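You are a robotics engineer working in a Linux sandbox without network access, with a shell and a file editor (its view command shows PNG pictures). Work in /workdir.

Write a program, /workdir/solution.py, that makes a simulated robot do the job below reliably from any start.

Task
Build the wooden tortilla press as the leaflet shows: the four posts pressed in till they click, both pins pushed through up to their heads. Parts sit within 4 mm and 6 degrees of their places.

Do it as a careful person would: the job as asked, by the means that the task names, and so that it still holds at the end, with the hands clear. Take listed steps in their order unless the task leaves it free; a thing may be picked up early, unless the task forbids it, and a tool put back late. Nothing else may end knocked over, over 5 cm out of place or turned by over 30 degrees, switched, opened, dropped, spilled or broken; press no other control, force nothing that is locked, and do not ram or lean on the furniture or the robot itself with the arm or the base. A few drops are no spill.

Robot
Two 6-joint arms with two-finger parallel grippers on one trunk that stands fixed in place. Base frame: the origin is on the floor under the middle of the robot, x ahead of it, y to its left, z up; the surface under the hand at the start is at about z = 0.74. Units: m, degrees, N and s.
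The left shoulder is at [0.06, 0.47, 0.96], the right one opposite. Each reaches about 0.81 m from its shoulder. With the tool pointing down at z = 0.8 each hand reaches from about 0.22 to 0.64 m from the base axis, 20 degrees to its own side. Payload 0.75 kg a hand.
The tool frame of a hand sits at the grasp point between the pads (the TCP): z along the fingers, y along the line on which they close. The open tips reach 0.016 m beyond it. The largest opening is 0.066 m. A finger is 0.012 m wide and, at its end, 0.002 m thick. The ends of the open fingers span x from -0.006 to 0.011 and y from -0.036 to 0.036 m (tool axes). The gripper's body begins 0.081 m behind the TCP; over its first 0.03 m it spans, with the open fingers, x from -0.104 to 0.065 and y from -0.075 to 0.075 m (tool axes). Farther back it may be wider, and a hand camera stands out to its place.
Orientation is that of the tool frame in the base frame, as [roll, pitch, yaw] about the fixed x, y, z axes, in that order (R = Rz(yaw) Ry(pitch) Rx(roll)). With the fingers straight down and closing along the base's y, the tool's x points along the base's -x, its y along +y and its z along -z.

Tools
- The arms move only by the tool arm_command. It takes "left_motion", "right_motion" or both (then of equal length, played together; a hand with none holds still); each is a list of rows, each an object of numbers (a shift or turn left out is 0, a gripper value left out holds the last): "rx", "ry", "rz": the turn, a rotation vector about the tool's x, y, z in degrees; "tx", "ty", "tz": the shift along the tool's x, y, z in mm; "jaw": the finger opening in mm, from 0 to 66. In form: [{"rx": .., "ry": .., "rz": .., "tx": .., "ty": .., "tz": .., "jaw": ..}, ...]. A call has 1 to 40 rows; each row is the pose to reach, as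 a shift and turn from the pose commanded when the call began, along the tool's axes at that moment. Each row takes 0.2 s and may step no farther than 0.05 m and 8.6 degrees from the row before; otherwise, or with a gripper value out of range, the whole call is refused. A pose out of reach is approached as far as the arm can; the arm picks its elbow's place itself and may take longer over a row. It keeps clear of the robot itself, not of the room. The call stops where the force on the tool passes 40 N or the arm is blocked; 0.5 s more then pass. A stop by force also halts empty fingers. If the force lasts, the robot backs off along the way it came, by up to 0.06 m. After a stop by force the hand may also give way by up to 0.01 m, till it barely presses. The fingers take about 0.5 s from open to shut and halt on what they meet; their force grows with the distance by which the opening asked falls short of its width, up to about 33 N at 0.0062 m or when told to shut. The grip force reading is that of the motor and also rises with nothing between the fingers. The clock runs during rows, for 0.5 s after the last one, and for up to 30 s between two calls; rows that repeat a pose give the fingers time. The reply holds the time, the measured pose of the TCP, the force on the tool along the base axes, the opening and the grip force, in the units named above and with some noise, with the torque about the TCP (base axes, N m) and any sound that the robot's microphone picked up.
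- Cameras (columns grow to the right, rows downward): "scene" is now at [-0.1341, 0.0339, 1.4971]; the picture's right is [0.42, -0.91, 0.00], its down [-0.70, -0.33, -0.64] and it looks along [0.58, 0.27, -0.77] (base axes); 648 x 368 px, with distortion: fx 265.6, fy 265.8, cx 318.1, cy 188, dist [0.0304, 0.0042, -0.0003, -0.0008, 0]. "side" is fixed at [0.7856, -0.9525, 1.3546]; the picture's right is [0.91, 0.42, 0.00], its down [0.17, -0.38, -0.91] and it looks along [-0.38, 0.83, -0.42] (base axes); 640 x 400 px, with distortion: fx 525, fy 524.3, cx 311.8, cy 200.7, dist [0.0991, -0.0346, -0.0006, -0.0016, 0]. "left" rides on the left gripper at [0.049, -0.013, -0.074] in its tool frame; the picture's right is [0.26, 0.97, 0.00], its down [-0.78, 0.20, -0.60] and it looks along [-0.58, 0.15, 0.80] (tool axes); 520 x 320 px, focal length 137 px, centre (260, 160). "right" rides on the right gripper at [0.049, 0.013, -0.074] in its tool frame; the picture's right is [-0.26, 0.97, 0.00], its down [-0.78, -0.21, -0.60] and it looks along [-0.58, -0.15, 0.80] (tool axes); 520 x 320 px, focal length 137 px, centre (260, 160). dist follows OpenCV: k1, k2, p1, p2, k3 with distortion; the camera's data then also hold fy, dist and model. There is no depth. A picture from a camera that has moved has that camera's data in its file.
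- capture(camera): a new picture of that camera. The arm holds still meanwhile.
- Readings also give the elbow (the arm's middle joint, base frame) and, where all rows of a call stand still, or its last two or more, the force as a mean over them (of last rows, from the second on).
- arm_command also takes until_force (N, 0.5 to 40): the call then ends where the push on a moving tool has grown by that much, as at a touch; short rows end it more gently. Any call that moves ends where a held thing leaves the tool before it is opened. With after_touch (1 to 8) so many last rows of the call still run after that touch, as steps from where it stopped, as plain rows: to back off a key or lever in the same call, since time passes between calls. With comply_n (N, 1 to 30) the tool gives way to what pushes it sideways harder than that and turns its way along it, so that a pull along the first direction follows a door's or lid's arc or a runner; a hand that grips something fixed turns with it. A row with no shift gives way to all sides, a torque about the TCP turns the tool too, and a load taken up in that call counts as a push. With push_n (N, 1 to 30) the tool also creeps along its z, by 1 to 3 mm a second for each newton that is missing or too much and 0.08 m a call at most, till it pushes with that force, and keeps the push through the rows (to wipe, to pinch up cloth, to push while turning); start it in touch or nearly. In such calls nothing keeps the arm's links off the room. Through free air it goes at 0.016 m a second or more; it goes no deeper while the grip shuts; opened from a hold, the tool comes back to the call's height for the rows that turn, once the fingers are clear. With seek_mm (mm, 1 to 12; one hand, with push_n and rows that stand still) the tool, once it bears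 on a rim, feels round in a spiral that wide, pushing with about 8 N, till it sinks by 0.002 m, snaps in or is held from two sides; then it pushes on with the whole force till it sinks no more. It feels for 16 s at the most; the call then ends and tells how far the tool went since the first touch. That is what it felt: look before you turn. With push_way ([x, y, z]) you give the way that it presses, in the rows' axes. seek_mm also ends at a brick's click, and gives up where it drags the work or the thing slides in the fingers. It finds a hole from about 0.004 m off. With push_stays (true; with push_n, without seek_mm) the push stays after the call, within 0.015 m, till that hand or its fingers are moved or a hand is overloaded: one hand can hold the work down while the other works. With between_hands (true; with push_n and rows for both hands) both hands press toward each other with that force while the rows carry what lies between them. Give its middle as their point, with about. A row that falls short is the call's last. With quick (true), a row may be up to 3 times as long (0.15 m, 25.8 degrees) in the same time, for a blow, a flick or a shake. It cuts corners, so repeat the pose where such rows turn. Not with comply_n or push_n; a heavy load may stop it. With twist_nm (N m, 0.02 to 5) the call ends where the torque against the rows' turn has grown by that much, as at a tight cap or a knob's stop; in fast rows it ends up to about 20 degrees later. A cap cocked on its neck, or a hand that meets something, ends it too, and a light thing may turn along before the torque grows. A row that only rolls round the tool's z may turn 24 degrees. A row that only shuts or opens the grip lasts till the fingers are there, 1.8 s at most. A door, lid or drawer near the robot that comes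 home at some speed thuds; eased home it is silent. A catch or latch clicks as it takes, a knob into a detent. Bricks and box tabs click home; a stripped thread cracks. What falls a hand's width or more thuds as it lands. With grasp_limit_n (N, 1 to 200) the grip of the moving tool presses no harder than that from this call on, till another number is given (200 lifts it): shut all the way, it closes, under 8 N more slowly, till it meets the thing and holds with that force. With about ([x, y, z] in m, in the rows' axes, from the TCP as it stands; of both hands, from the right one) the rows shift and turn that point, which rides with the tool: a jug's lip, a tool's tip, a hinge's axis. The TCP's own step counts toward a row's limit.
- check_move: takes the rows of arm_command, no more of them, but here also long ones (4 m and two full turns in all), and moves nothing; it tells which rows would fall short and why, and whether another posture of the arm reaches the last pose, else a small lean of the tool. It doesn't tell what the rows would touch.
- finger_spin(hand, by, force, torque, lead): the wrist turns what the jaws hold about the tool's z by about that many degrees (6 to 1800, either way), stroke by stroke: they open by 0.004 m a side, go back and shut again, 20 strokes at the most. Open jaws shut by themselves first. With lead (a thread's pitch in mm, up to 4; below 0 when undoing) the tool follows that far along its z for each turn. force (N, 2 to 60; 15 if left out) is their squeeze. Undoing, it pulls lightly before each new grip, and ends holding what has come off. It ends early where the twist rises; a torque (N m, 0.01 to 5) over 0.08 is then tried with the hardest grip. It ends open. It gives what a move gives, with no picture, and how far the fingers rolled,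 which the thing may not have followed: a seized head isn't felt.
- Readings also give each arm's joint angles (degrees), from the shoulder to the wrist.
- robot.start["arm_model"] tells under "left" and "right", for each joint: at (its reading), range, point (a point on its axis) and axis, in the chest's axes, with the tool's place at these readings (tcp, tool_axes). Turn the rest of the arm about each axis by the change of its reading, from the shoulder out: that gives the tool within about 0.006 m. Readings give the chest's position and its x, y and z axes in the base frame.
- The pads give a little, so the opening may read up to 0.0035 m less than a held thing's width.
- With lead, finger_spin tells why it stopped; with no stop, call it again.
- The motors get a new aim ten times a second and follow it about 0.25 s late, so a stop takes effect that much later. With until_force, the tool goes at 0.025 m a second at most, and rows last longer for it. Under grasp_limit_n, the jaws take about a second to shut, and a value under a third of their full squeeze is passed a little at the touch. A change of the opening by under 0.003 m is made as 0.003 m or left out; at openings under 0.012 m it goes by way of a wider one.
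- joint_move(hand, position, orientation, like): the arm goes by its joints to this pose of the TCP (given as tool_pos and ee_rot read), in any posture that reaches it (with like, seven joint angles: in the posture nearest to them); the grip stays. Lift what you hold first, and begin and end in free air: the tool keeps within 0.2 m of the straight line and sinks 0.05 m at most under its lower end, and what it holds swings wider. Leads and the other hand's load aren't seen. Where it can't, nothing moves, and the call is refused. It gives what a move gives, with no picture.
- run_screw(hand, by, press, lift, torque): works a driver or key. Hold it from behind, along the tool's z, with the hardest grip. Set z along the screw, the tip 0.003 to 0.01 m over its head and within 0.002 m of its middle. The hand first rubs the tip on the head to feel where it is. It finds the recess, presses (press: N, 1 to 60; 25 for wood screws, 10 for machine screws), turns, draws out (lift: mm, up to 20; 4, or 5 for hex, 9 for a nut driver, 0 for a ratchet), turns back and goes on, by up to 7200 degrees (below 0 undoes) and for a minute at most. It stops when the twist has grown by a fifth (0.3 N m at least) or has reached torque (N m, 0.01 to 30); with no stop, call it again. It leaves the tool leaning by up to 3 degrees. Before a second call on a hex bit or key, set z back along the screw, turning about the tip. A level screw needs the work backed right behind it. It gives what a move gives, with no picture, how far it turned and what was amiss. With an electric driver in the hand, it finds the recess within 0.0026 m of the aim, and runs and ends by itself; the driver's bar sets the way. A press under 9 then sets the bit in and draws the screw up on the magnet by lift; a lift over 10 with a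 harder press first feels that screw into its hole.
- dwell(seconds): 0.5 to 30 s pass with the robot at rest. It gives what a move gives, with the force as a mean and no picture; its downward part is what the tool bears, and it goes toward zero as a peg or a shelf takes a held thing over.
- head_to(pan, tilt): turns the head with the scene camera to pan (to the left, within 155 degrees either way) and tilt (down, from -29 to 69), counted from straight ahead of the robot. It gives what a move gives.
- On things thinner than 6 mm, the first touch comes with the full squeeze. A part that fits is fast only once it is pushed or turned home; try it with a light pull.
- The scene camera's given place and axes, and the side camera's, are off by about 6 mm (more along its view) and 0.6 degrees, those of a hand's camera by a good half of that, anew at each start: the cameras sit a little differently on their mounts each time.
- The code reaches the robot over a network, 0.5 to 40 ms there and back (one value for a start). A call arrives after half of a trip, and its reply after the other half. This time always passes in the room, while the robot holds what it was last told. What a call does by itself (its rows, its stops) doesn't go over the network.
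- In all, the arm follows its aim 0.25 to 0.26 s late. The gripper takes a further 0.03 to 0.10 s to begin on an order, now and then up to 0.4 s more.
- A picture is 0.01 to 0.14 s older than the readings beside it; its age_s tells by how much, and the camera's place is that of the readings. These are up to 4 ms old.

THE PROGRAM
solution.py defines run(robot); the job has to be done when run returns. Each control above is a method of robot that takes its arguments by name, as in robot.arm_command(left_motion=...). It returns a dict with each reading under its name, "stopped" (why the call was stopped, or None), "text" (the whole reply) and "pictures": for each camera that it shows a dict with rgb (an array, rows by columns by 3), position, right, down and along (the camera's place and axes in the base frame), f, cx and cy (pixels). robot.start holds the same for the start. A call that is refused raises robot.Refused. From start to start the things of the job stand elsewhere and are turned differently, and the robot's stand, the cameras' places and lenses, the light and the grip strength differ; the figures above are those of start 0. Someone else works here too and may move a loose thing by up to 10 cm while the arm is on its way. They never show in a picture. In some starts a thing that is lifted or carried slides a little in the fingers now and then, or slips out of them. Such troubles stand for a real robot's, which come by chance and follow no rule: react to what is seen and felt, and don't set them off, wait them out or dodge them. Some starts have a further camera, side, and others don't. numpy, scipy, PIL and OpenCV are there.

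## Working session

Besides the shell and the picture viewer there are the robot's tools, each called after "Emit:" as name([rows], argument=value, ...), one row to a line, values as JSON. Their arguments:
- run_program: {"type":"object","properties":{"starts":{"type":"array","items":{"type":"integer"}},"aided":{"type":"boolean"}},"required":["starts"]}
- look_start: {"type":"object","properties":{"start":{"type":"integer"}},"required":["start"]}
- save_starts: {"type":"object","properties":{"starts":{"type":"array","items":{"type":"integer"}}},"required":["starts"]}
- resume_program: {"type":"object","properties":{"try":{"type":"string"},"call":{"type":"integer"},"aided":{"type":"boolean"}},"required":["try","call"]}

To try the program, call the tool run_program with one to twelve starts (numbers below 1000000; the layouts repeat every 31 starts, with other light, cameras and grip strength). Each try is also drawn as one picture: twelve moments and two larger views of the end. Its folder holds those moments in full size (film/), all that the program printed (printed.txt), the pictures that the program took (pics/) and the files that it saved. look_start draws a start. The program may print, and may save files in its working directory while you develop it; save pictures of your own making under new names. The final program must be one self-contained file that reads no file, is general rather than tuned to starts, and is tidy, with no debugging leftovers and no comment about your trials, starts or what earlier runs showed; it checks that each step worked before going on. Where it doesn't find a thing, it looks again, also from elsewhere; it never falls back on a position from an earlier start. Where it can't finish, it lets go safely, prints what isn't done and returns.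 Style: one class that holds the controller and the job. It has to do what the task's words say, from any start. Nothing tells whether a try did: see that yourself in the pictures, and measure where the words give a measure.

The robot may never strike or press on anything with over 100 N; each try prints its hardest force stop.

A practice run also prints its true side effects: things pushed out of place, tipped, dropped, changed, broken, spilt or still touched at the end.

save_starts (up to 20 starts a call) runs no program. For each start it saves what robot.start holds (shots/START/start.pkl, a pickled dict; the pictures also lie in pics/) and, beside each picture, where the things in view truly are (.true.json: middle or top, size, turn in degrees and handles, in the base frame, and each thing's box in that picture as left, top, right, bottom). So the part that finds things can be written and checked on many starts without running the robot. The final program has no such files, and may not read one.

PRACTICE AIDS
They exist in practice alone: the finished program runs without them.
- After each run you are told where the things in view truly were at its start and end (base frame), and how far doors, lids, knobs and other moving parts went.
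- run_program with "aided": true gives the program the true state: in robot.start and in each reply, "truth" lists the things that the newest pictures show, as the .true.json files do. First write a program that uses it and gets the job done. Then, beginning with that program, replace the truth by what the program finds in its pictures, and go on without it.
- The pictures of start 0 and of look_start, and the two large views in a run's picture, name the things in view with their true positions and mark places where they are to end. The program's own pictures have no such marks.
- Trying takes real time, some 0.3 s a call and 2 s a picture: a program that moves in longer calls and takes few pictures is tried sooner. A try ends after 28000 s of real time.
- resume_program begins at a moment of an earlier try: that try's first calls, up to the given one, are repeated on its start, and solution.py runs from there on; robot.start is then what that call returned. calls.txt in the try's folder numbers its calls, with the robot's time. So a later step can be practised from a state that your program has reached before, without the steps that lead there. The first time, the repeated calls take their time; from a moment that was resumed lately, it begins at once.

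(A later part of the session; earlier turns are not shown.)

Emit:
run_program(starts=[346,347,348,349,350,351,352,353,354,355,356,357])

```text
start 346: the program ran to its end; ended at 654 s after 485 calls; force stops 0; side effects: none; picture: runs/038_start346/film.png
truly, at the start (base frame, m): press base middle [0.361, 0.235, 0.751], turned -100.0 degrees; top plate middle [0.289, 0.522, 0.763], turned -88.0 degrees; pressure block middle [0.449, -0.255, 0.757], turned 12.0 degrees; press lever middle [0.562, 0.519, 0.752], turned -125.0 degrees; steel pin middle [0.287, -0.04, 0.764], turned -95.0 degrees; steel pin middle [0.281, -0.112, 0.764], turned -95.0 degrees; short post middle [0.237, -0.189, 0.747], turned -86.0 degrees; short post middle [0.535, -0.237, 0.747], turned 158.0 degrees; tall post middle [0.567, -0.005, 0.747], turned 173.0 degrees; tall post middle [0.503, 0.05, 0.747], turned -68.0 degrees; slotted board middle [0.47, -0.09, 0.75], turned -90.0 degrees; pin rest middle [0.289, -0.076, 0.752], turned -95.0 degrees; leaflet middle [0.724, 0.161, 0.873], turned -93.0 degrees
truly, at the end (base frame, m): press base middle [0.362, 0.235, 0.751], turned -100.0 degrees; top plate middle [0.365, 0.25, 0.785], turned -100.0 degrees; pressure block middle [0.363, 0.235, 0.813], turned 80.0 degrees; press lever middle [0.365, 0.243, 0.841], turned -100.0 degrees; steel pin middle [0.379, 0.335, 0.793], turned -100.0 degrees; steel pin middle [0.345, 0.134, 0.841], turned -100.0 degrees; short post middle [0.357, 0.339, 0.777], turned 80.0 degrees; short post middle [0.403, 0.331, 0.777], turned -100.0 degrees; tall post middle [0.368, 0.131, 0.802], turned -100.0 degrees; tall post middle [0.322, 0.139, 0.802], turned 80.0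 degrees
The tortilla press is built.

start 347: the program ran to its end; ended at 764 s after 538 calls; force stops 0; side effects: none; picture: runs/038_start347/film.png
truly, at the start (base frame, m): press base middle [0.446, 0.179, 0.751], turned 90.0 degrees; top plate middle [0.368, 0.468, 0.763], turned -107.0 degrees; pressure block middle [0.583, 0.038, 0.757], turned -91.0 degrees; press lever middle [0.631, 0.412, 0.752], turned -146.0 degrees; steel pin middle [0.282, -0.064, 0.764], turned -86.0 degrees; steel pin middle [0.287, -0.136, 0.764], turned -86.0 degrees; short post middle [0.28, 0.171, 0.747], turned 26.0 degrees; short post middle [0.616, -0.112, 0.747], turned 175.0 degrees; tall post middle [0.614, 0.145, 0.747], turned 171.0 degrees; tall post middle [0.38, -0.228, 0.747], turned 162.0 degrees; pin rest middle [0.29, -0.1, 0.752], turned -86.0 degrees; slotted board middle [0.52, -0.14, 0.75], turned -90.0 degrees; leaflet middle [0.756, 0.091, 0.873], turned -89.0 degrees
truly, at the end (base frame, m): press base middle [0.444, 0.179, 0.751], turned 91.0 degrees; top plate middle [0.444, 0.163, 0.785], turned 91.0 degrees; pressure block middle [0.444, 0.179, 0.813], turned 91.0 degrees; press lever middle [0.444, 0.17, 0.841], turned 92.0 degrees; steel pin middle [0.446, 0.077, 0.793], turned 92.0 degrees; steel pin middle [0.442, 0.28, 0.842], turned 91.0 degrees; short post middle [0.469, 0.078, 0.777], turned 92.0 degrees; short post middle [0.422, 0.077, 0.777], turned -89.0 degrees; tall post middle [0.418, 0.28, 0.802], turned -89.0 degrees; tall post middle [0.465, 0.281, 0.802], turned 91.0 degrees
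Setback at the pin of the lever: base not where expected.
The tortilla press is built.

start 348: the program ran to its end; ended at 650 s after 482 calls; force stops 0; side effects: none; picture: runs/038_start348/film.png
truly, at the start (base frame, m): press base middle [0.402, 0.11, 0.751], turned -8.0 degrees; top plate middle [0.337, 0.412, 0.763], turned 110.0 degrees; pressure block middle [0.541, -0.058, 0.757], turned -175.0 degrees; press lever middle [0.625, 0.383, 0.752], turned -55.0 degrees; steel pin middle [0.286, -0.046, 0.764], turned -89.0 degrees; steel pin middle [0.288, -0.118, 0.764], turned -89.0 degrees; short post middle [0.378, -0.215, 0.747], turned 172.0 degrees; short post middle [0.309, -0.25, 0.747], turned 74.0 degrees; tall post middle [0.557, -0.199, 0.747], turned 10.0 degrees; tall post middle [0.542, -0.341, 0.747], turned 105.0 degrees; slotted board middle [0.47, -0.19, 0.75], turned -90.0 degrees; pin rest middle [0.292, -0.082, 0.752], turned -89.0 degrees
truly, at the end (base frame, m): press base middle [0.401, 0.114, 0.751], turned -8.0 degrees; top plate middle [0.386, 0.115, 0.785], turned -8.0 degrees; pressure block middle [0.401, 0.113, 0.813], turned 172.0 degrees; press lever middle [0.392, 0.115, 0.841], turned -7.0 degrees; steel pin middle [0.301, 0.128, 0.792], turned -8.0 degrees; steel pin middle [0.502, 0.1, 0.841], turned -8.0 degrees; short post middle [0.304, 0.151, 0.777], turned 172.0 degrees; short post middle [0.297, 0.104, 0.777], turned -8.0 degrees; tall post middle [0.505, 0.124, 0.802], turned -7.0 degrees; tall post middle [0.499, 0.077, 0.802], turned -8.0 degrees
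The tortilla press is built.

start 349: the program ran to its end; ended at 616 s after 470 calls; force stops 0; side effects: none; picture: runs/038_start349/film.png
truly, at the start (base frame, m): press base middle [0.364, 0.187, 0.751], turned -109.0 degrees; top plate middle [0.311, 0.512, 0.763], turned -94.0 degrees; pressure block middle [0.388, -0.159, 0.757], turned -84.0 degrees; press lever middle [0.595, 0.476, 0.752], turned 139.0 degrees; steel pin middle [0.299, -0.026, 0.764], turned -119.0 degrees; steel pin middle [0.264, -0.088, 0.764], turned -119.0 degrees; short post middle [0.325, -0.248, 0.747], turned -143.0 degrees; short post middle [0.537, 0.104, 0.747], turned -179.0 degrees; tall post middle [0.555, 0.265, 0.747], turned 127.0 degrees; tall post middle [0.611, -0.111, 0.747], turned 94.0 degrees; pin rest middle [0.286, -0.06, 0.752], turned -119.0 degrees; slotted board middle [0.485, -0.123, 0.75], turned -97.0 degrees; leaflet middle [0.739, 0.145, 0.873], turned -84.0 degrees
truly, at the end (base frame, m): press base middle [0.367, 0.185, 0.751], turned -108.0 degrees; top plate middle [0.372, 0.199, 0.785], turned -109.0 degrees; pressure block middle [0.367, 0.185, 0.813], turned -109.0 degrees; press lever middle [0.369, 0.194, 0.841], turned -108.0 degrees; steel pin middle [0.399, 0.282, 0.793], turned -109.0 degrees; steel pin middle [0.335, 0.089, 0.842], turned -108.0 degrees; short post middle [0.377, 0.289, 0.777], turned -108.0 degrees; short post middle [0.421, 0.274, 0.777], turned -108.0 degrees; tall post middle [0.358, 0.082, 0.802], turned 72.0 degrees; tall post middle [0.313, 0.096, 0.802], turned 72.0 degrees
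The tortilla press is built.

start 350: the program ran to its end; ended at 759 s after 558 calls; force stops 0; side effects: none; picture: runs/038_start350/film.png
truly, at the start (base frame, m): press base middle [0.376, 0.224, 0.751], turned 159.0 degrees; top plate middle [0.317, 0.514, 0.763], turned -91.0 degrees; pressure block middle [0.287, -0.203, 0.757], turned 45.0 degrees; press lever middle [0.614, 0.476, 0.752], turned 104.0 degrees; steel pin middle [0.278, -0.027, 0.764], turned -106.0 degrees; steel pin middle [0.259, -0.096, 0.764], turned -106.0 degrees; short post middle [0.384, -0.085, 0.747], turned 3.0 degrees; short post middle [0.426, -0.254, 0.747], turned 147.0 degrees; tall post middle [0.559, 0.034, 0.747], turned -180.0 degrees; tall post middle [0.49, 0.051, 0.747], turned 113.0 degrees; slotted board middle [0.47, -0.09, 0.75], turned -90.0 degrees; pin rest middle [0.273, -0.062, 0.752], turned -106.0 degrees; leaflet middle [0.72, 0.095, 0.873], turned -81.0 degrees
truly, at the end (base frame, m): press base middle [0.375, 0.224, 0.751], turned 159.0 degrees; top plate middle [0.39, 0.219, 0.785], turned 159.0 degrees; pressure block middle [0.376, 0.225, 0.813], turned 159.0 degrees; press lever middle [0.384, 0.221, 0.841], turned 159.0 degrees; steel pin middle [0.47, 0.187, 0.792], turned 159.0 degrees; steel pin middle [0.281, 0.261, 0.842], turned 159.0 degrees; short post middle [0.461, 0.165, 0.777], turned 159.0 degrees; short post middle [0.478, 0.209, 0.777], turned -21.0 degrees; tall post middle [0.272, 0.239, 0.802], turned -21.0 degrees; tall post middle [0.289, 0.283, 0.802], turned 159.0 degrees
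The tortilla press is built.

start 351: the program ran to its end; ended at 693 s after 503 calls; force stops 0; side effects: none; picture: runs/038_start351/film.png
truly, at the start (base frame, m): press base middle [0.437, 0.165, 0.751], turned 5.0 degrees; top plate middle [0.427, 0.447, 0.763], turned -91.0 degrees; pressure block middle [0.559, 0.027, 0.757], turned 174.0 degrees; press lever middle [0.642, 0.44, 0.752], turned 115.0 degrees; steel pin middle [0.272, -0.173, 0.764], turned -87.0 degrees; steel pin middle [0.276, -0.245, 0.764], turned -87.0 degrees; short post middle [0.439, -0.048, 0.747], turned -48.0 degrees; short post middle [0.241, 0.057, 0.747], turned -58.0 degrees; tall post middle [0.346, -0.052, 0.747], turned -145.0 degrees; tall post middle [0.445, -0.004, 0.747], turned 116.0 degrees; pin rest middle [0.279, -0.209, 0.752], turned -87.0 degrees; slotted board middle [0.47, -0.19, 0.75], turned -90.0 degrees; leaflet middle [0.734, 0.072, 0.873], turned -86.0 degrees
truly, at the end (base frame, m): press base middle [0.435, 0.169, 0.751], turned 4.0 degrees; top plate middle [0.42, 0.167, 0.785], turned 4.0 degrees; pressure block middle [0.436, 0.168, 0.813], turned -176.0 degrees; press lever middle [0.426, 0.168, 0.841], turned 5.0 degrees; steel pin middle [0.334, 0.161, 0.792], turned 4.0 degrees; steel pin middle [0.537, 0.177, 0.841], turned -176.0 degrees; short post middle [0.332, 0.185, 0.777], turned 4.0 degrees; short post middle [0.336, 0.138, 0.777], turned -175.0 degrees; tall post middle [0.538, 0.153, 0.802], turned 5.0 degrees; tall post middle [0.535, 0.2, 0.802], turned -176.0 degrees
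Setback at the green post 1: short post not where expected.
The tortilla press is built.

start 352: the program ran to its end; ended at 699 s after 507 calls; force stops 0; side effects: none; picture: runs/038_start352/film.png
truly, at the start (base frame, m): press base middle [0.344, 0.134, 0.751], turned -91.0 degrees; top plate middle [0.332, 0.505, 0.763], turned 111.0 degrees; pressure block middle [0.367, -0.284, 0.755], turned -65.0 degrees; press lever middle [0.573, 0.285, 0.752], turned -87.0 degrees; steel pin middle [0.253, -0.108, 0.764], turned -66.0 degrees; steel pin middle [0.281, -0.174, 0.764], turned -66.0 degrees; short post middle [0.51, 0.076, 0.747], turned 93.0 degrees; short post middle [0.62, -0.283, 0.747], turned 46.0 degrees; tall post middle [0.596, -0.177, 0.747], turned -161.0 degrees; tall post middle [0.282, -0.286, 0.747], turned -68.0 degrees; slotted board middle [0.47, -0.19, 0.75], turned -90.0 degrees; pin rest middle [0.272, -0.139, 0.752], turned -66.0 degrees; leaflet middle [0.732, 0.13, 0.873], turned -87.0 degrees
truly, at the end (base frame, m): press base middle [0.343, 0.135, 0.751], turned -91.0 degrees; top plate middle [0.344, 0.15, 0.785], turned -91.0 degrees; pressure block middle [0.344, 0.135, 0.813], turned -91.0 degrees; press lever middle [0.343, 0.144, 0.841], turned -90.0 degrees; steel pin middle [0.345, 0.236, 0.793], turned -91.0 degrees; steel pin middle [0.342, 0.033, 0.841], turned -91.0 degrees; short post middle [0.369, 0.236, 0.777], turned 90.0 degrees; short post middle [0.322, 0.237, 0.777], turned 89.0 degrees; tall post middle [0.365, 0.033, 0.802], turned -91.0 degrees; tall post middle [0.318, 0.034, 0.802], turned -91.0 degrees
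The tortilla press is built.

start 353: the program ran to its end; ended at 668 s after 483 calls; force stops 0; side effects: none; picture: runs/038_start353/film.png
truly, at the start (base frame, m): press base middle [0.343, 0.104, 0.751], turned -87.0 degrees; top plate middle [0.33, 0.453, 0.763], turned -8.0 degrees; pressure block middle [0.338, -0.339, 0.757], turned 129.0 degrees; press lever middle [0.502, 0.362, 0.752], turned -94.0 degrees; steel pin middle [0.339, -0.097, 0.764], turned -89.0 degrees; steel pin middle [0.34, -0.168, 0.764], turned -89.0 degrees; short post middle [0.595, -0.15, 0.747], turned -129.0 degrees; short post middle [0.672, -0.187, 0.747], turned -89.0 degrees; tall post middle [0.53, 0.174, 0.747], turned 132.0 degrees; tall post middle [0.281, -0.225, 0.747], turned -122.0 degrees; pin rest middle [0.344, -0.132, 0.752], turned -89.0 degrees; slotted board middle [0.47, -0.19, 0.75], turned -90.0 degrees; leaflet middle [0.736, 0.123, 0.873], turned -82.0 degrees
truly, at the end (base frame, m): press base middle [0.346, 0.107, 0.751], turned -87.0 degrees; top plate middle [0.345, 0.122, 0.785], turned -87.0 degrees; pressure block middle [0.346, 0.107, 0.813], turned -87.0 degrees; press lever middle [0.346, 0.116, 0.841], turned -87.0 degrees; steel pin middle [0.352, 0.005, 0.841], turned -87.0 degrees; steel pin middle [0.34, 0.208, 0.792], turned -87.0 degrees; short post middle [0.316, 0.207, 0.777], turned 94.0 degrees; short post middle [0.363, 0.209, 0.777], turned -87.0 degrees; tall post middle [0.328, 0.004, 0.802], turned -87.0 degrees; tall post middle [0.375, 0.007, 0.802], turned -87.0 degrees
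The tortilla press is built.

start 354: the program ran to its end; ended at 604 s after 468 calls; force stops 0; side effects: none; picture: runs/038_start354/film.png
truly, at the start (base frame, m): press base middle [0.412, 0.281, 0.751], turned 173.0 degrees; top plate middle [0.365, 0.552, 0.763], turned 108.0 degrees; pressure block middle [0.384, -0.042, 0.757], turned -94.0 degrees; press lever middle [0.549, 0.567, 0.752], turned -85.0 degrees; steel pin middle [0.305, 0.066, 0.764], turned -90.0 degrees; steel pin middle [0.305, -0.006, 0.764], turned -90.0 degrees; short post middle [0.274, -0.094, 0.747], turned -122.0 degrees; short post middle [0.588, -0.082, 0.747], turned 156.0 degrees; tall post middle [0.352, 0.143, 0.747], turned 66.0 degrees; tall post middle [0.367, -0.173, 0.747], turned 164.0 degrees; pin rest middle [0.31, 0.03, 0.752], turned -90.0 degrees; slotted board middle [0.47, 0.01, 0.75], turned -90.0 degrees
truly, at the end (base frame, m): press base middle [0.412, 0.28, 0.751], turned 173.0 degrees; top plate middle [0.427, 0.277, 0.785], turned 173.0 degrees; pressure block middle [0.412, 0.28, 0.813], turned 173.0 degrees; press lever middle [0.421, 0.278, 0.841], turned 173.0 degrees; steel pin middle [0.312, 0.292, 0.842], turned 173.0 degrees; steel pin middle [0.513, 0.267, 0.792], turned 173.0 degrees; short post middle [0.516, 0.291, 0.777], turned 173.0 degrees; short post middle [0.51, 0.244, 0.777], turned 173.0 degrees; tall post middle [0.308, 0.269, 0.802], turned 173.0 degrees; tall post middle [0.314, 0.315, 0.802], turned 173.0 degrees
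The tortilla press is built.

start 355: the program ran to its end; ended at 698 s after 484 calls; force stops 0; side effects: none; picture: runs/038_start355/film.png
truly, at the start (base frame, m): press base middle [0.359, 0.101, 0.751], turned -90.0 degrees; top plate middle [0.331, 0.391, 0.763], turned -76.0 degrees; pressure block middle [0.385, -0.128, 0.757], turned 91.0 degrees; press lever middle [0.592, 0.404, 0.752], turned -154.0 degrees; steel pin middle [0.298, -0.091, 0.764], turned -102.0 degrees; steel pin middle [0.283, -0.161, 0.764], turned -102.0 degrees; short post middle [0.562, 0.158, 0.747], turned -176.0 degrees; short post middle [0.58, -0.226, 0.747], turned -136.0 degrees; tall post middle [0.509, 0.029, 0.747], turned -146.0 degrees; tall post middle [0.316, -0.275, 0.747], turned 78.0 degrees; pin rest middle [0.295, -0.127, 0.752], turned -102.0 degrees; slotted board middle [0.495, -0.238, 0.75], turned -81.0 degrees; leaflet middle [0.727, 0.068, 0.873], turned -90.0 degrees
truly, at the end (base frame, m): press base middle [0.36, 0.101, 0.751], turned -90.0 degrees; top plate middle [0.361, 0.116, 0.785], turned -90.0 degrees; pressure block middle [0.361, 0.101, 0.813], turned 90.0 degrees; press lever middle [0.36, 0.111, 0.841], turned -90.0 degrees; steel pin middle [0.36, 0.203, 0.793], turned -90.0 degrees; steel pin middle [0.361, 0.0, 0.841], turned -90.0 degrees; short post middle [0.384, 0.203, 0.777], turned 90.0 degrees; short post middle [0.337, 0.203, 0.777], turned -90.0 degrees; tall post middle [0.384, 0.0, 0.802], turned 90.0 degrees; tall post middle [0.337, 0.0, 0.802], turned -90.0 degrees
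The tortilla press is built.

start 356: the program ran to its end; ended at 677 s after 514 calls; force stops 0; side effects: none; picture: runs/038_start356/film.png
truly, at the start (base frame, m): press base middle [0.387, 0.191, 0.751], turned -89.0 degrees; top plate middle [0.374, 0.47, 0.763], turned -73.0 degrees; pressure block middle [0.626, -0.234, 0.757], turned -139.0 degrees; press lever middle [0.577, 0.52, 0.752], turned 84.0 degrees; steel pin middle [0.311, -0.013, 0.764], turned -69.0 degrees; steel pin middle [0.336, -0.08, 0.764], turned -69.0 degrees; short post middle [0.568, 0.247, 0.747], turned -72.0 degrees; short post middle [0.598, -0.02, 0.747], turned 176.0 degrees; tall post middle [0.506, -0.271, 0.747], turned -139.0 degrees; tall post middle [0.343, -0.194, 0.747], turned -132.0 degrees; pin rest middle [0.328, -0.045, 0.752], turned -69.0 degrees; slotted board middle [0.52, -0.09, 0.75], turned -90.0 degrees; leaflet middle [0.769, 0.166, 0.873], turned -85.0 degrees
truly, at the end (base frame, m): press base middle [0.39, 0.19, 0.751], turned -89.0 degrees; top plate middle [0.391, 0.206, 0.785], turned -89.0 degrees; pressure block middle [0.391, 0.191, 0.813], turned -89.0 degrees; press lever middle [0.391, 0.199, 0.841], turned -89.0 degrees; steel pin middle [0.388, 0.292, 0.792], turned -89.0 degrees; steel pin middle [0.392, 0.089, 0.841], turned -89.0 degrees; short post middle [0.365, 0.291, 0.777], turned -90.0 degrees; short post middle [0.412, 0.292, 0.777], turned -89.0 degrees; tall post middle [0.415, 0.089, 0.802], turned -89.0 degrees; tall post middle [0.368, 0.088, 0.802], turned -89.0 degrees
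The tortilla press is built.

start 357: the program ran to its end; ended at 641 s after 469 calls; force stops 0; side effects: none; picture: runs/038_start357/film.png
truly, at the start (base frame, m): press base middle [0.379, 0.094, 0.751], turned -93.0 degrees; top plate middle [0.292, 0.378, 0.763], turned -91.0 degrees; pressure block middle [0.582, -0.27, 0.757], turned -64.0 degrees; press lever middle [0.604, 0.415, 0.752], turned 165.0 degrees; steel pin middle [0.266, -0.138, 0.764], turned -62.0 degrees; steel pin middle [0.3, -0.201, 0.764], turned -62.0 degrees; short post middle [0.391, -0.139, 0.747], turned 1.0 degrees; short post middle [0.526, 0.109, 0.747], turned 167.0 degrees; tall post middle [0.576, -0.105, 0.747], turned 177.0 degrees; tall post middle [0.285, -0.38, 0.747], turned 174.0 degrees; slotted board middle [0.47, -0.19, 0.75], turned -90.0 degrees; pin rest middle [0.287, -0.167, 0.752], turned -62.0 degrees
truly, at the end (base frame, m): press base middle [0.387, 0.094, 0.751], turned -90.0 degrees; top plate middle [0.387, 0.11, 0.785], turned -90.0 degrees; pressure block middle [0.387, 0.094, 0.813], turned -90.0 degrees; press lever middle [0.389, 0.103, 0.841], turned -90.0 degrees; steel pin middle [0.387, 0.196, 0.792], turned -90.0 degrees; steel pin middle [0.388, -0.007, 0.841], turned -90.0 degrees; short post middle [0.364, 0.196, 0.777], turned 90.0 degrees; short post middle [0.411, 0.196, 0.777], turned 90.0 degrees; tall post middle [0.411, -0.007, 0.802], turned -90.0 degrees; tall post middle [0.364, -0.007, 0.802], turned 90.0 degrees
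The tortilla press is built.
```

```bash
cd /workdir && cat > tmp/e038.txt <<'E'
346|362 235 751 -100|365 250 785 -100|363 235 813 80|365 243 841 -100|379 335 793 -100|345 134 841 -100|357 339 777 80|403 331 777 -100|368 131 802 -100|322 139 802 80
347|444 179 751 91|444 163 785 91|444 179 813 91|444 170 841 92|446 77 793 92|442 280 842 91|469 78 777 92|422 77 777 -89|418 280 802 -89|465 281 802 91
348|401 114 751 -8|386 115 785 -8|401 113 813 172|392 115 841 -7|301 128 792 -8|502 100 841 -8|304 151 777 172|297 104 777 -8|505 124 802 -7|499 77 802 -8
349|367 185 751 -108|372 199 785 -109|367 185 813 -109|369 194 841 -108|399 282 793 -109|335 89 842 -108|377 289 777 -108|421 274 777 -108|358 82 802 72|313 96 802 72
350|375 224 751 159|390 219 785 159|376 225 813 159|384 221 841 159|470 187 792 159|281 261 842 159|461 165 777 159|478 209 777 -21|272 239 802 -21|289 283 802 159
351|435 169 751 4|420 167 785 4|436 168 813 -176|426 168 841 5|334 161 792 4|537 177 841 -176|332 185 777 4|336 138 777 -175|538 153 802 5|535 200 802 -176
352|343 135 751 -91|344 150 785 -91|344 135 813 -91|343 144 841 -90|345 236 793 -91|342 33 841 -91|369 236 777 90|322 237 777 89|365 33 802 -91|318 34 802 -91
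353|346 107 751 -87|345 122 785 -87|346 107 813 -87|346 116 841 -87|352 5 841 -87|340 208 792 -87|316 207 777 94|363 209 777 -87|328 4 802 -87|375 7 802 -87
354|412 280 751 173|427 277 785 173|412 280 813 173|421 278 841 173|312 292 842 173|513 267 792 173|516 291 777 173|510 244 777 173|308 269 802 173|314 315 802 173
355|360 101 751 -90|361 116 785 -90|361 101 813 90|360 111 841 -90|360 203 793 -90|361 0 841 -90|384 203 777 90|337 203 777 -90|384 0 802 90|337 0 802 -90
356|390 190 751 -89|391 206 785 -89|391 191 813 -89|391 199 841 -89|388 292 792 -89|392 89 841 -89|365 291 777 -90|412 292 777 -89|415 89 802 -89|368 88 802 -89
357|387 94 751 -90|387 110 785 -90|387 94 813 -90|389 103 841 -90|387 196 792 -90|388 -7 841 -90|364 196 777 90|411 196 777 90|411 -7 802 -90|364 -7 802 90
E
./py dev/ends.py tmp/e038.txt; rm -rf runs/038_*/pics; cat src/bb_steps.py; cat src/j_job.py
```

```text
346 worst 2.1 mm (lever) worst 0 deg pin axial [-0.9, 0.5]
347 worst 1.1 mm (lever) worst 1 deg pin axial [-0.5, -0.1]
348 worst 1.3 mm (plate) worst 1 deg pin axial [-0.4, -0.1]
349 worst 1.3 mm (lever) worst 1 deg pin axial [0.2, -1.1]
350 worst 1.4 mm (block) worst 0 deg pin axial [0.2, -1.2]
351 worst 1.6 mm (pin) worst 1 deg pin axial [-1.2, 0.6]
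352 worst 1.1 mm (pin) worst 1 deg pin axial [-0.1, 0.5]
353 worst 1.5 mm (pin) worst 1 deg pin axial [0.4, -1.0]
354 worst 1.3 mm (lever) worst 0 deg pin axial [-0.0, 0.3]
355 worst 1.4 mm (pin) worst 0 deg pin axial [-0.3, 0.7]
356 worst 1.6 mm (lever) worst 1 deg pin axial [-0.5, -0.1]
357 worst 2.3 mm (lever) worst 0 deg pin axial [-0.3, 0.7]


def make_step(name, kind, place, way, hover, rim, tilt, sight, host="base", short=0, probe=1.3, tolerance=2.0,
              joins=None):
    """A part's place on its host and the way it goes in; from how far off it starts and where its lead meets the
    rim; how well a tilted hand does for it and how much it matters to see its lead; by how much it is first left
    short of its place; how far aside it is tried, and how far aside it may end; what it joins to the posts. With
    less to go than lodged, it stays in when it is let go."""
    place = shift(np.array(place) * MM)
    return Record(name=name, kind=kind, host=host, place=place, entered=shift(-way * short * MM) @ place, way=way,
                  hover=hover * MM, rim=rim * MM, tilt=tilt, sight=sight, short=short * MM, probe=probe * MM,
                  tolerance=tolerance * MM, joins=joins, slot=kind not in ("plate", "lever"), clicks="post" in kind,
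                  lodged=(short + 6 if short else rim - 5) * MM)


def pin_step(joins, x, z):
    return make_step(f"pin of the {joins}", "pin", (x, -POST_Y - POST_HALF, z), Y, 45, 26, 45, 0, short=52, probe=2.8,
                     joins=joins)


STEPS = (
    [make_step(f"{colour} post {n + 1}", kind, (x, y, 0), -Z, 45, 16, 25, 1.5)
     for colour, kind, x in (("green", "short post", -HINGE), ("red", "tall post", HINGE))
     for n, y in enumerate((-POST_Y, POST_Y))]
    + [make_step("top plate", "plate", (0, 0, 0), -Z, 110, 30, 40, 0, tolerance=2.5),
       pin_step("plate", -HINGE, LOW_HOLE),
       make_step("pressure block", "block", (0, 0, RIB_TOP), -Z, 45, 12, 35, 1, host="plate", tolerance=3),
       make_step("lever", "lever", (HINGE, 0, HIGH_HOLE), -Z, 55, 27, 40, 0),
       pin_step("lever", HINGE, HIGH_HOLE)])
NEAR_POST, FAR_POST = 68 * MM, 20 * MM  # what a pin has left to go once it is well into the one post, and the other

    # ------------------------------------------------------------ the job

    def wake(self):
        for side, arm in self.arms.items():
            self.calibrate_mount(dict(self.robot.start["pictures"][side], camera=self.cameras[side]), arm)
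            self.swing(arm, PARKED)
        self.note(self.robot.head_to(pan=14, tilt=50))
        self.take_stock()

    def withdraw(self, arm):
        """Takes a hand out of whatever it is in: an empty one backwards, a full one upwards."""
        self.relax(arm)
        if not arm.held:
            self.set_jaw(arm, arm.opening + 0.012)
        if self.path_room(arm, [arm.joints, arm.joints], arm.opening)[0][0] < 0.03:
            tool = self.pose(arm)
            try:
                self.glide(arm, shift(0, 0, 0.05) @ tool if arm.held else tool @ shift(0, 0, -0.05), 0.3)
            except Setback:
                self.follow(arm, [self.raised(arm, arm.joints, 0.05)], 0.3)
        if arm.stopped:
            self.swing(arm, arm.joints + arm.lag)

    def recover(self):
        """After a setback: frees both hands and lays down a part that sits badly in the fingers."""
        job, self.job = self.job, None
        for arm in self.arms.values():
            if arm.held and arm.stopped:
                self.set_jaw(arm, 0)
        if job and job.arm.held:
            if job.part.step or self.clicked or self.remaining(job) < job.step.lodged:
                self.release(job)
            else:
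                self.advance(job, job.step.short + job.step.hover)
        for arm in sorted(self.arms.values(), key=lambda arm: bool(arm.held)):
            self.withdraw(arm)
        for arm in self.arms.values():
            if arm.held:
                arm.mishaps += 1
                if arm.mishaps > 1 or not arm.held.sure:
                    self.set_down(arm)
                elif self.blind(arm):
                    self.show(arm)
        if any(not thing.sure or thing.missed > 2 for thing in self.things if thing.kind in FIXTURES):
            self.take_stock()
        if not self.base.sure:
            self.locate(self.base)

    def review(self, last):
        """The pins hold it all together: one that has come back out since it was pushed home is not done."""
        for pin in self.things:
            if pin.kind == "pin" and pin.step is not last and self.examine(pin.step, pin):
                pin.done = -self.offset(pin.step, pin) @ pin.step.way < 2.5 * MM

    def left_to_do(self):
        return [step for step in STEPS if not any(thing.step is step and thing.done for thing in self.things)]

    def attempt(self, step, troubled):
        """One go at a step; after the last one comes a review. Gives the setback, if there is one."""
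        try:
            if any(arm.aim is None for arm in self.arms.values()):
                self.wake()
            if troubled:
                self.recover()
            for arm in self.arms.values():
                if not arm.calibrated:
                    self.calibrate(arm)
            self.carry_out(step)
            if not self.left_to_do():
                self.review(step)
        except TROUBLES as setback:
            return setback
        return None

    def finish(self):
        """Leaves nothing in the hands and takes them clear."""
        for arm in self.arms.values():
            for _ in range(3):
                try:
                    self.withdraw(arm)
                    if arm.held:
                        self.set_down(arm)
                    self.park(arm)
                    break
                except TROUBLES:
                    continue

    def build(self):
        goes, setback = dict.fromkeys((step.name for step in STEPS), 0), None
        while (steps := self.left_to_do()) and goes[steps[0].name] < PATIENCE:
            goes[steps[0].name] += 1
            setback = self.attempt(steps[0], setback)
            if setback:
                print(f"Setback at the {steps[0].name}: {setback}.")
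        self.finish()
        print(f"Not done: {', '.join(step.name for step in steps)}." if steps else "The tortilla press is built.")


def run(robot):
    PressBuilder(robot).build()
```

```bash
cd /workdir && grep -n -i "trial\|debug\|todo\|truth\|aided\|open(\|pickle\|print(\|earlier run\|/workdir\|time\.sleep" solution.py | cut -c1-150; grep -n "^class \|^import \|^from " solution.py; sed -n 1,32p solution.py; grep -c "#" solution.py; python3 -c "
print([(s,s%31) for s in (10007,20021,30035,40049,50063,60077,70091,80105,90119,100133,510147,920161)])"
```

```text
696:    trials = random.normal(size=(int(np.clip(400 * scatter, 400, 4000)), len(factor)))
700:        places = np.clip(2 * (trials.astype(np.float32) @ moves.T + reach) + 0.5, 0, 4 * reach).astype(int)
701:        score = soft[first + places].sum(1) - 0.03 * (trials ** 2).sum(1)
702:        best = np.vstack([trials[np.argsort(-score)[:19]], np.zeros(len(factor))])
703:        trials = np.vstack([best, np.repeat(best, 40, 0)
1674:            trial = cost[index] + np.where(gap > 1.2 * MM, 5 * np.clip(1 - gap / margins[0], 0, 1) ** 2, np.inf)
1675:            better = trial < total[index]
1676:            total[index[better]], openings[index[better]] = trial[better], wide[better]
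2475:                print(f"Setback at the {steps[0].name}: {setback}.")
2477:        print(f"Not done: {', '.join(step.name for step in steps)}." if steps else "The tortilla press is built.")
7:from functools import lru_cache
8:from types import SimpleNamespace as Record
10:import cv2
11:import numpy as np
12:from scipy.linalg import block_diag
13:from scipy.ndimage import gaussian_filter
14:from scipy.spatial import ConvexHull
15:from scipy.spatial.transform import Rotation
975:class Setback(Exception):
982:class PressBuilder:
"""Builds the wooden tortilla press with two arms.

One Kalman filter holds the poses of all things and the errors of the arms and cameras. It is fed by fitting the
edges of solid models to the pictures. Grasps, handovers and paths are searched for on that estimate.
Lengths are in metres and angles in degrees, except in the shapes, which are drawn in millimetres.
"""
from functools import lru_cache
from types import SimpleNamespace as Record

import cv2
import numpy as np
from scipy.linalg import block_diag
from scipy.ndimage import gaussian_filter
from scipy.spatial import ConvexHull
from scipy.spatial.transform import Rotation

MM = 0.001
TABLE = 0.74
X, Y, Z = np.eye(3)
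norm = np.linalg.norm


# ---------------------------------------------------------------- poses

def shift(*offset):
    """The pose(s) that only shift, given as x, y, z or as an array of vectors."""
    offset = np.asarray(offset if len(offset) == 3 else offset[0], float)
    pose = np.tile(np.eye(4), offset.shape[:-1] + (1, 1))
    pose[..., :3, 3] = offset
    return pose


19
[(10007, 25), (20021, 26), (30035, 27), (40049, 28), (50063, 29), (60077, 30), (70091, 0), (80105, 1), (90119, 2), (100133, 3), (510147, 11), (920161, 19)]
```

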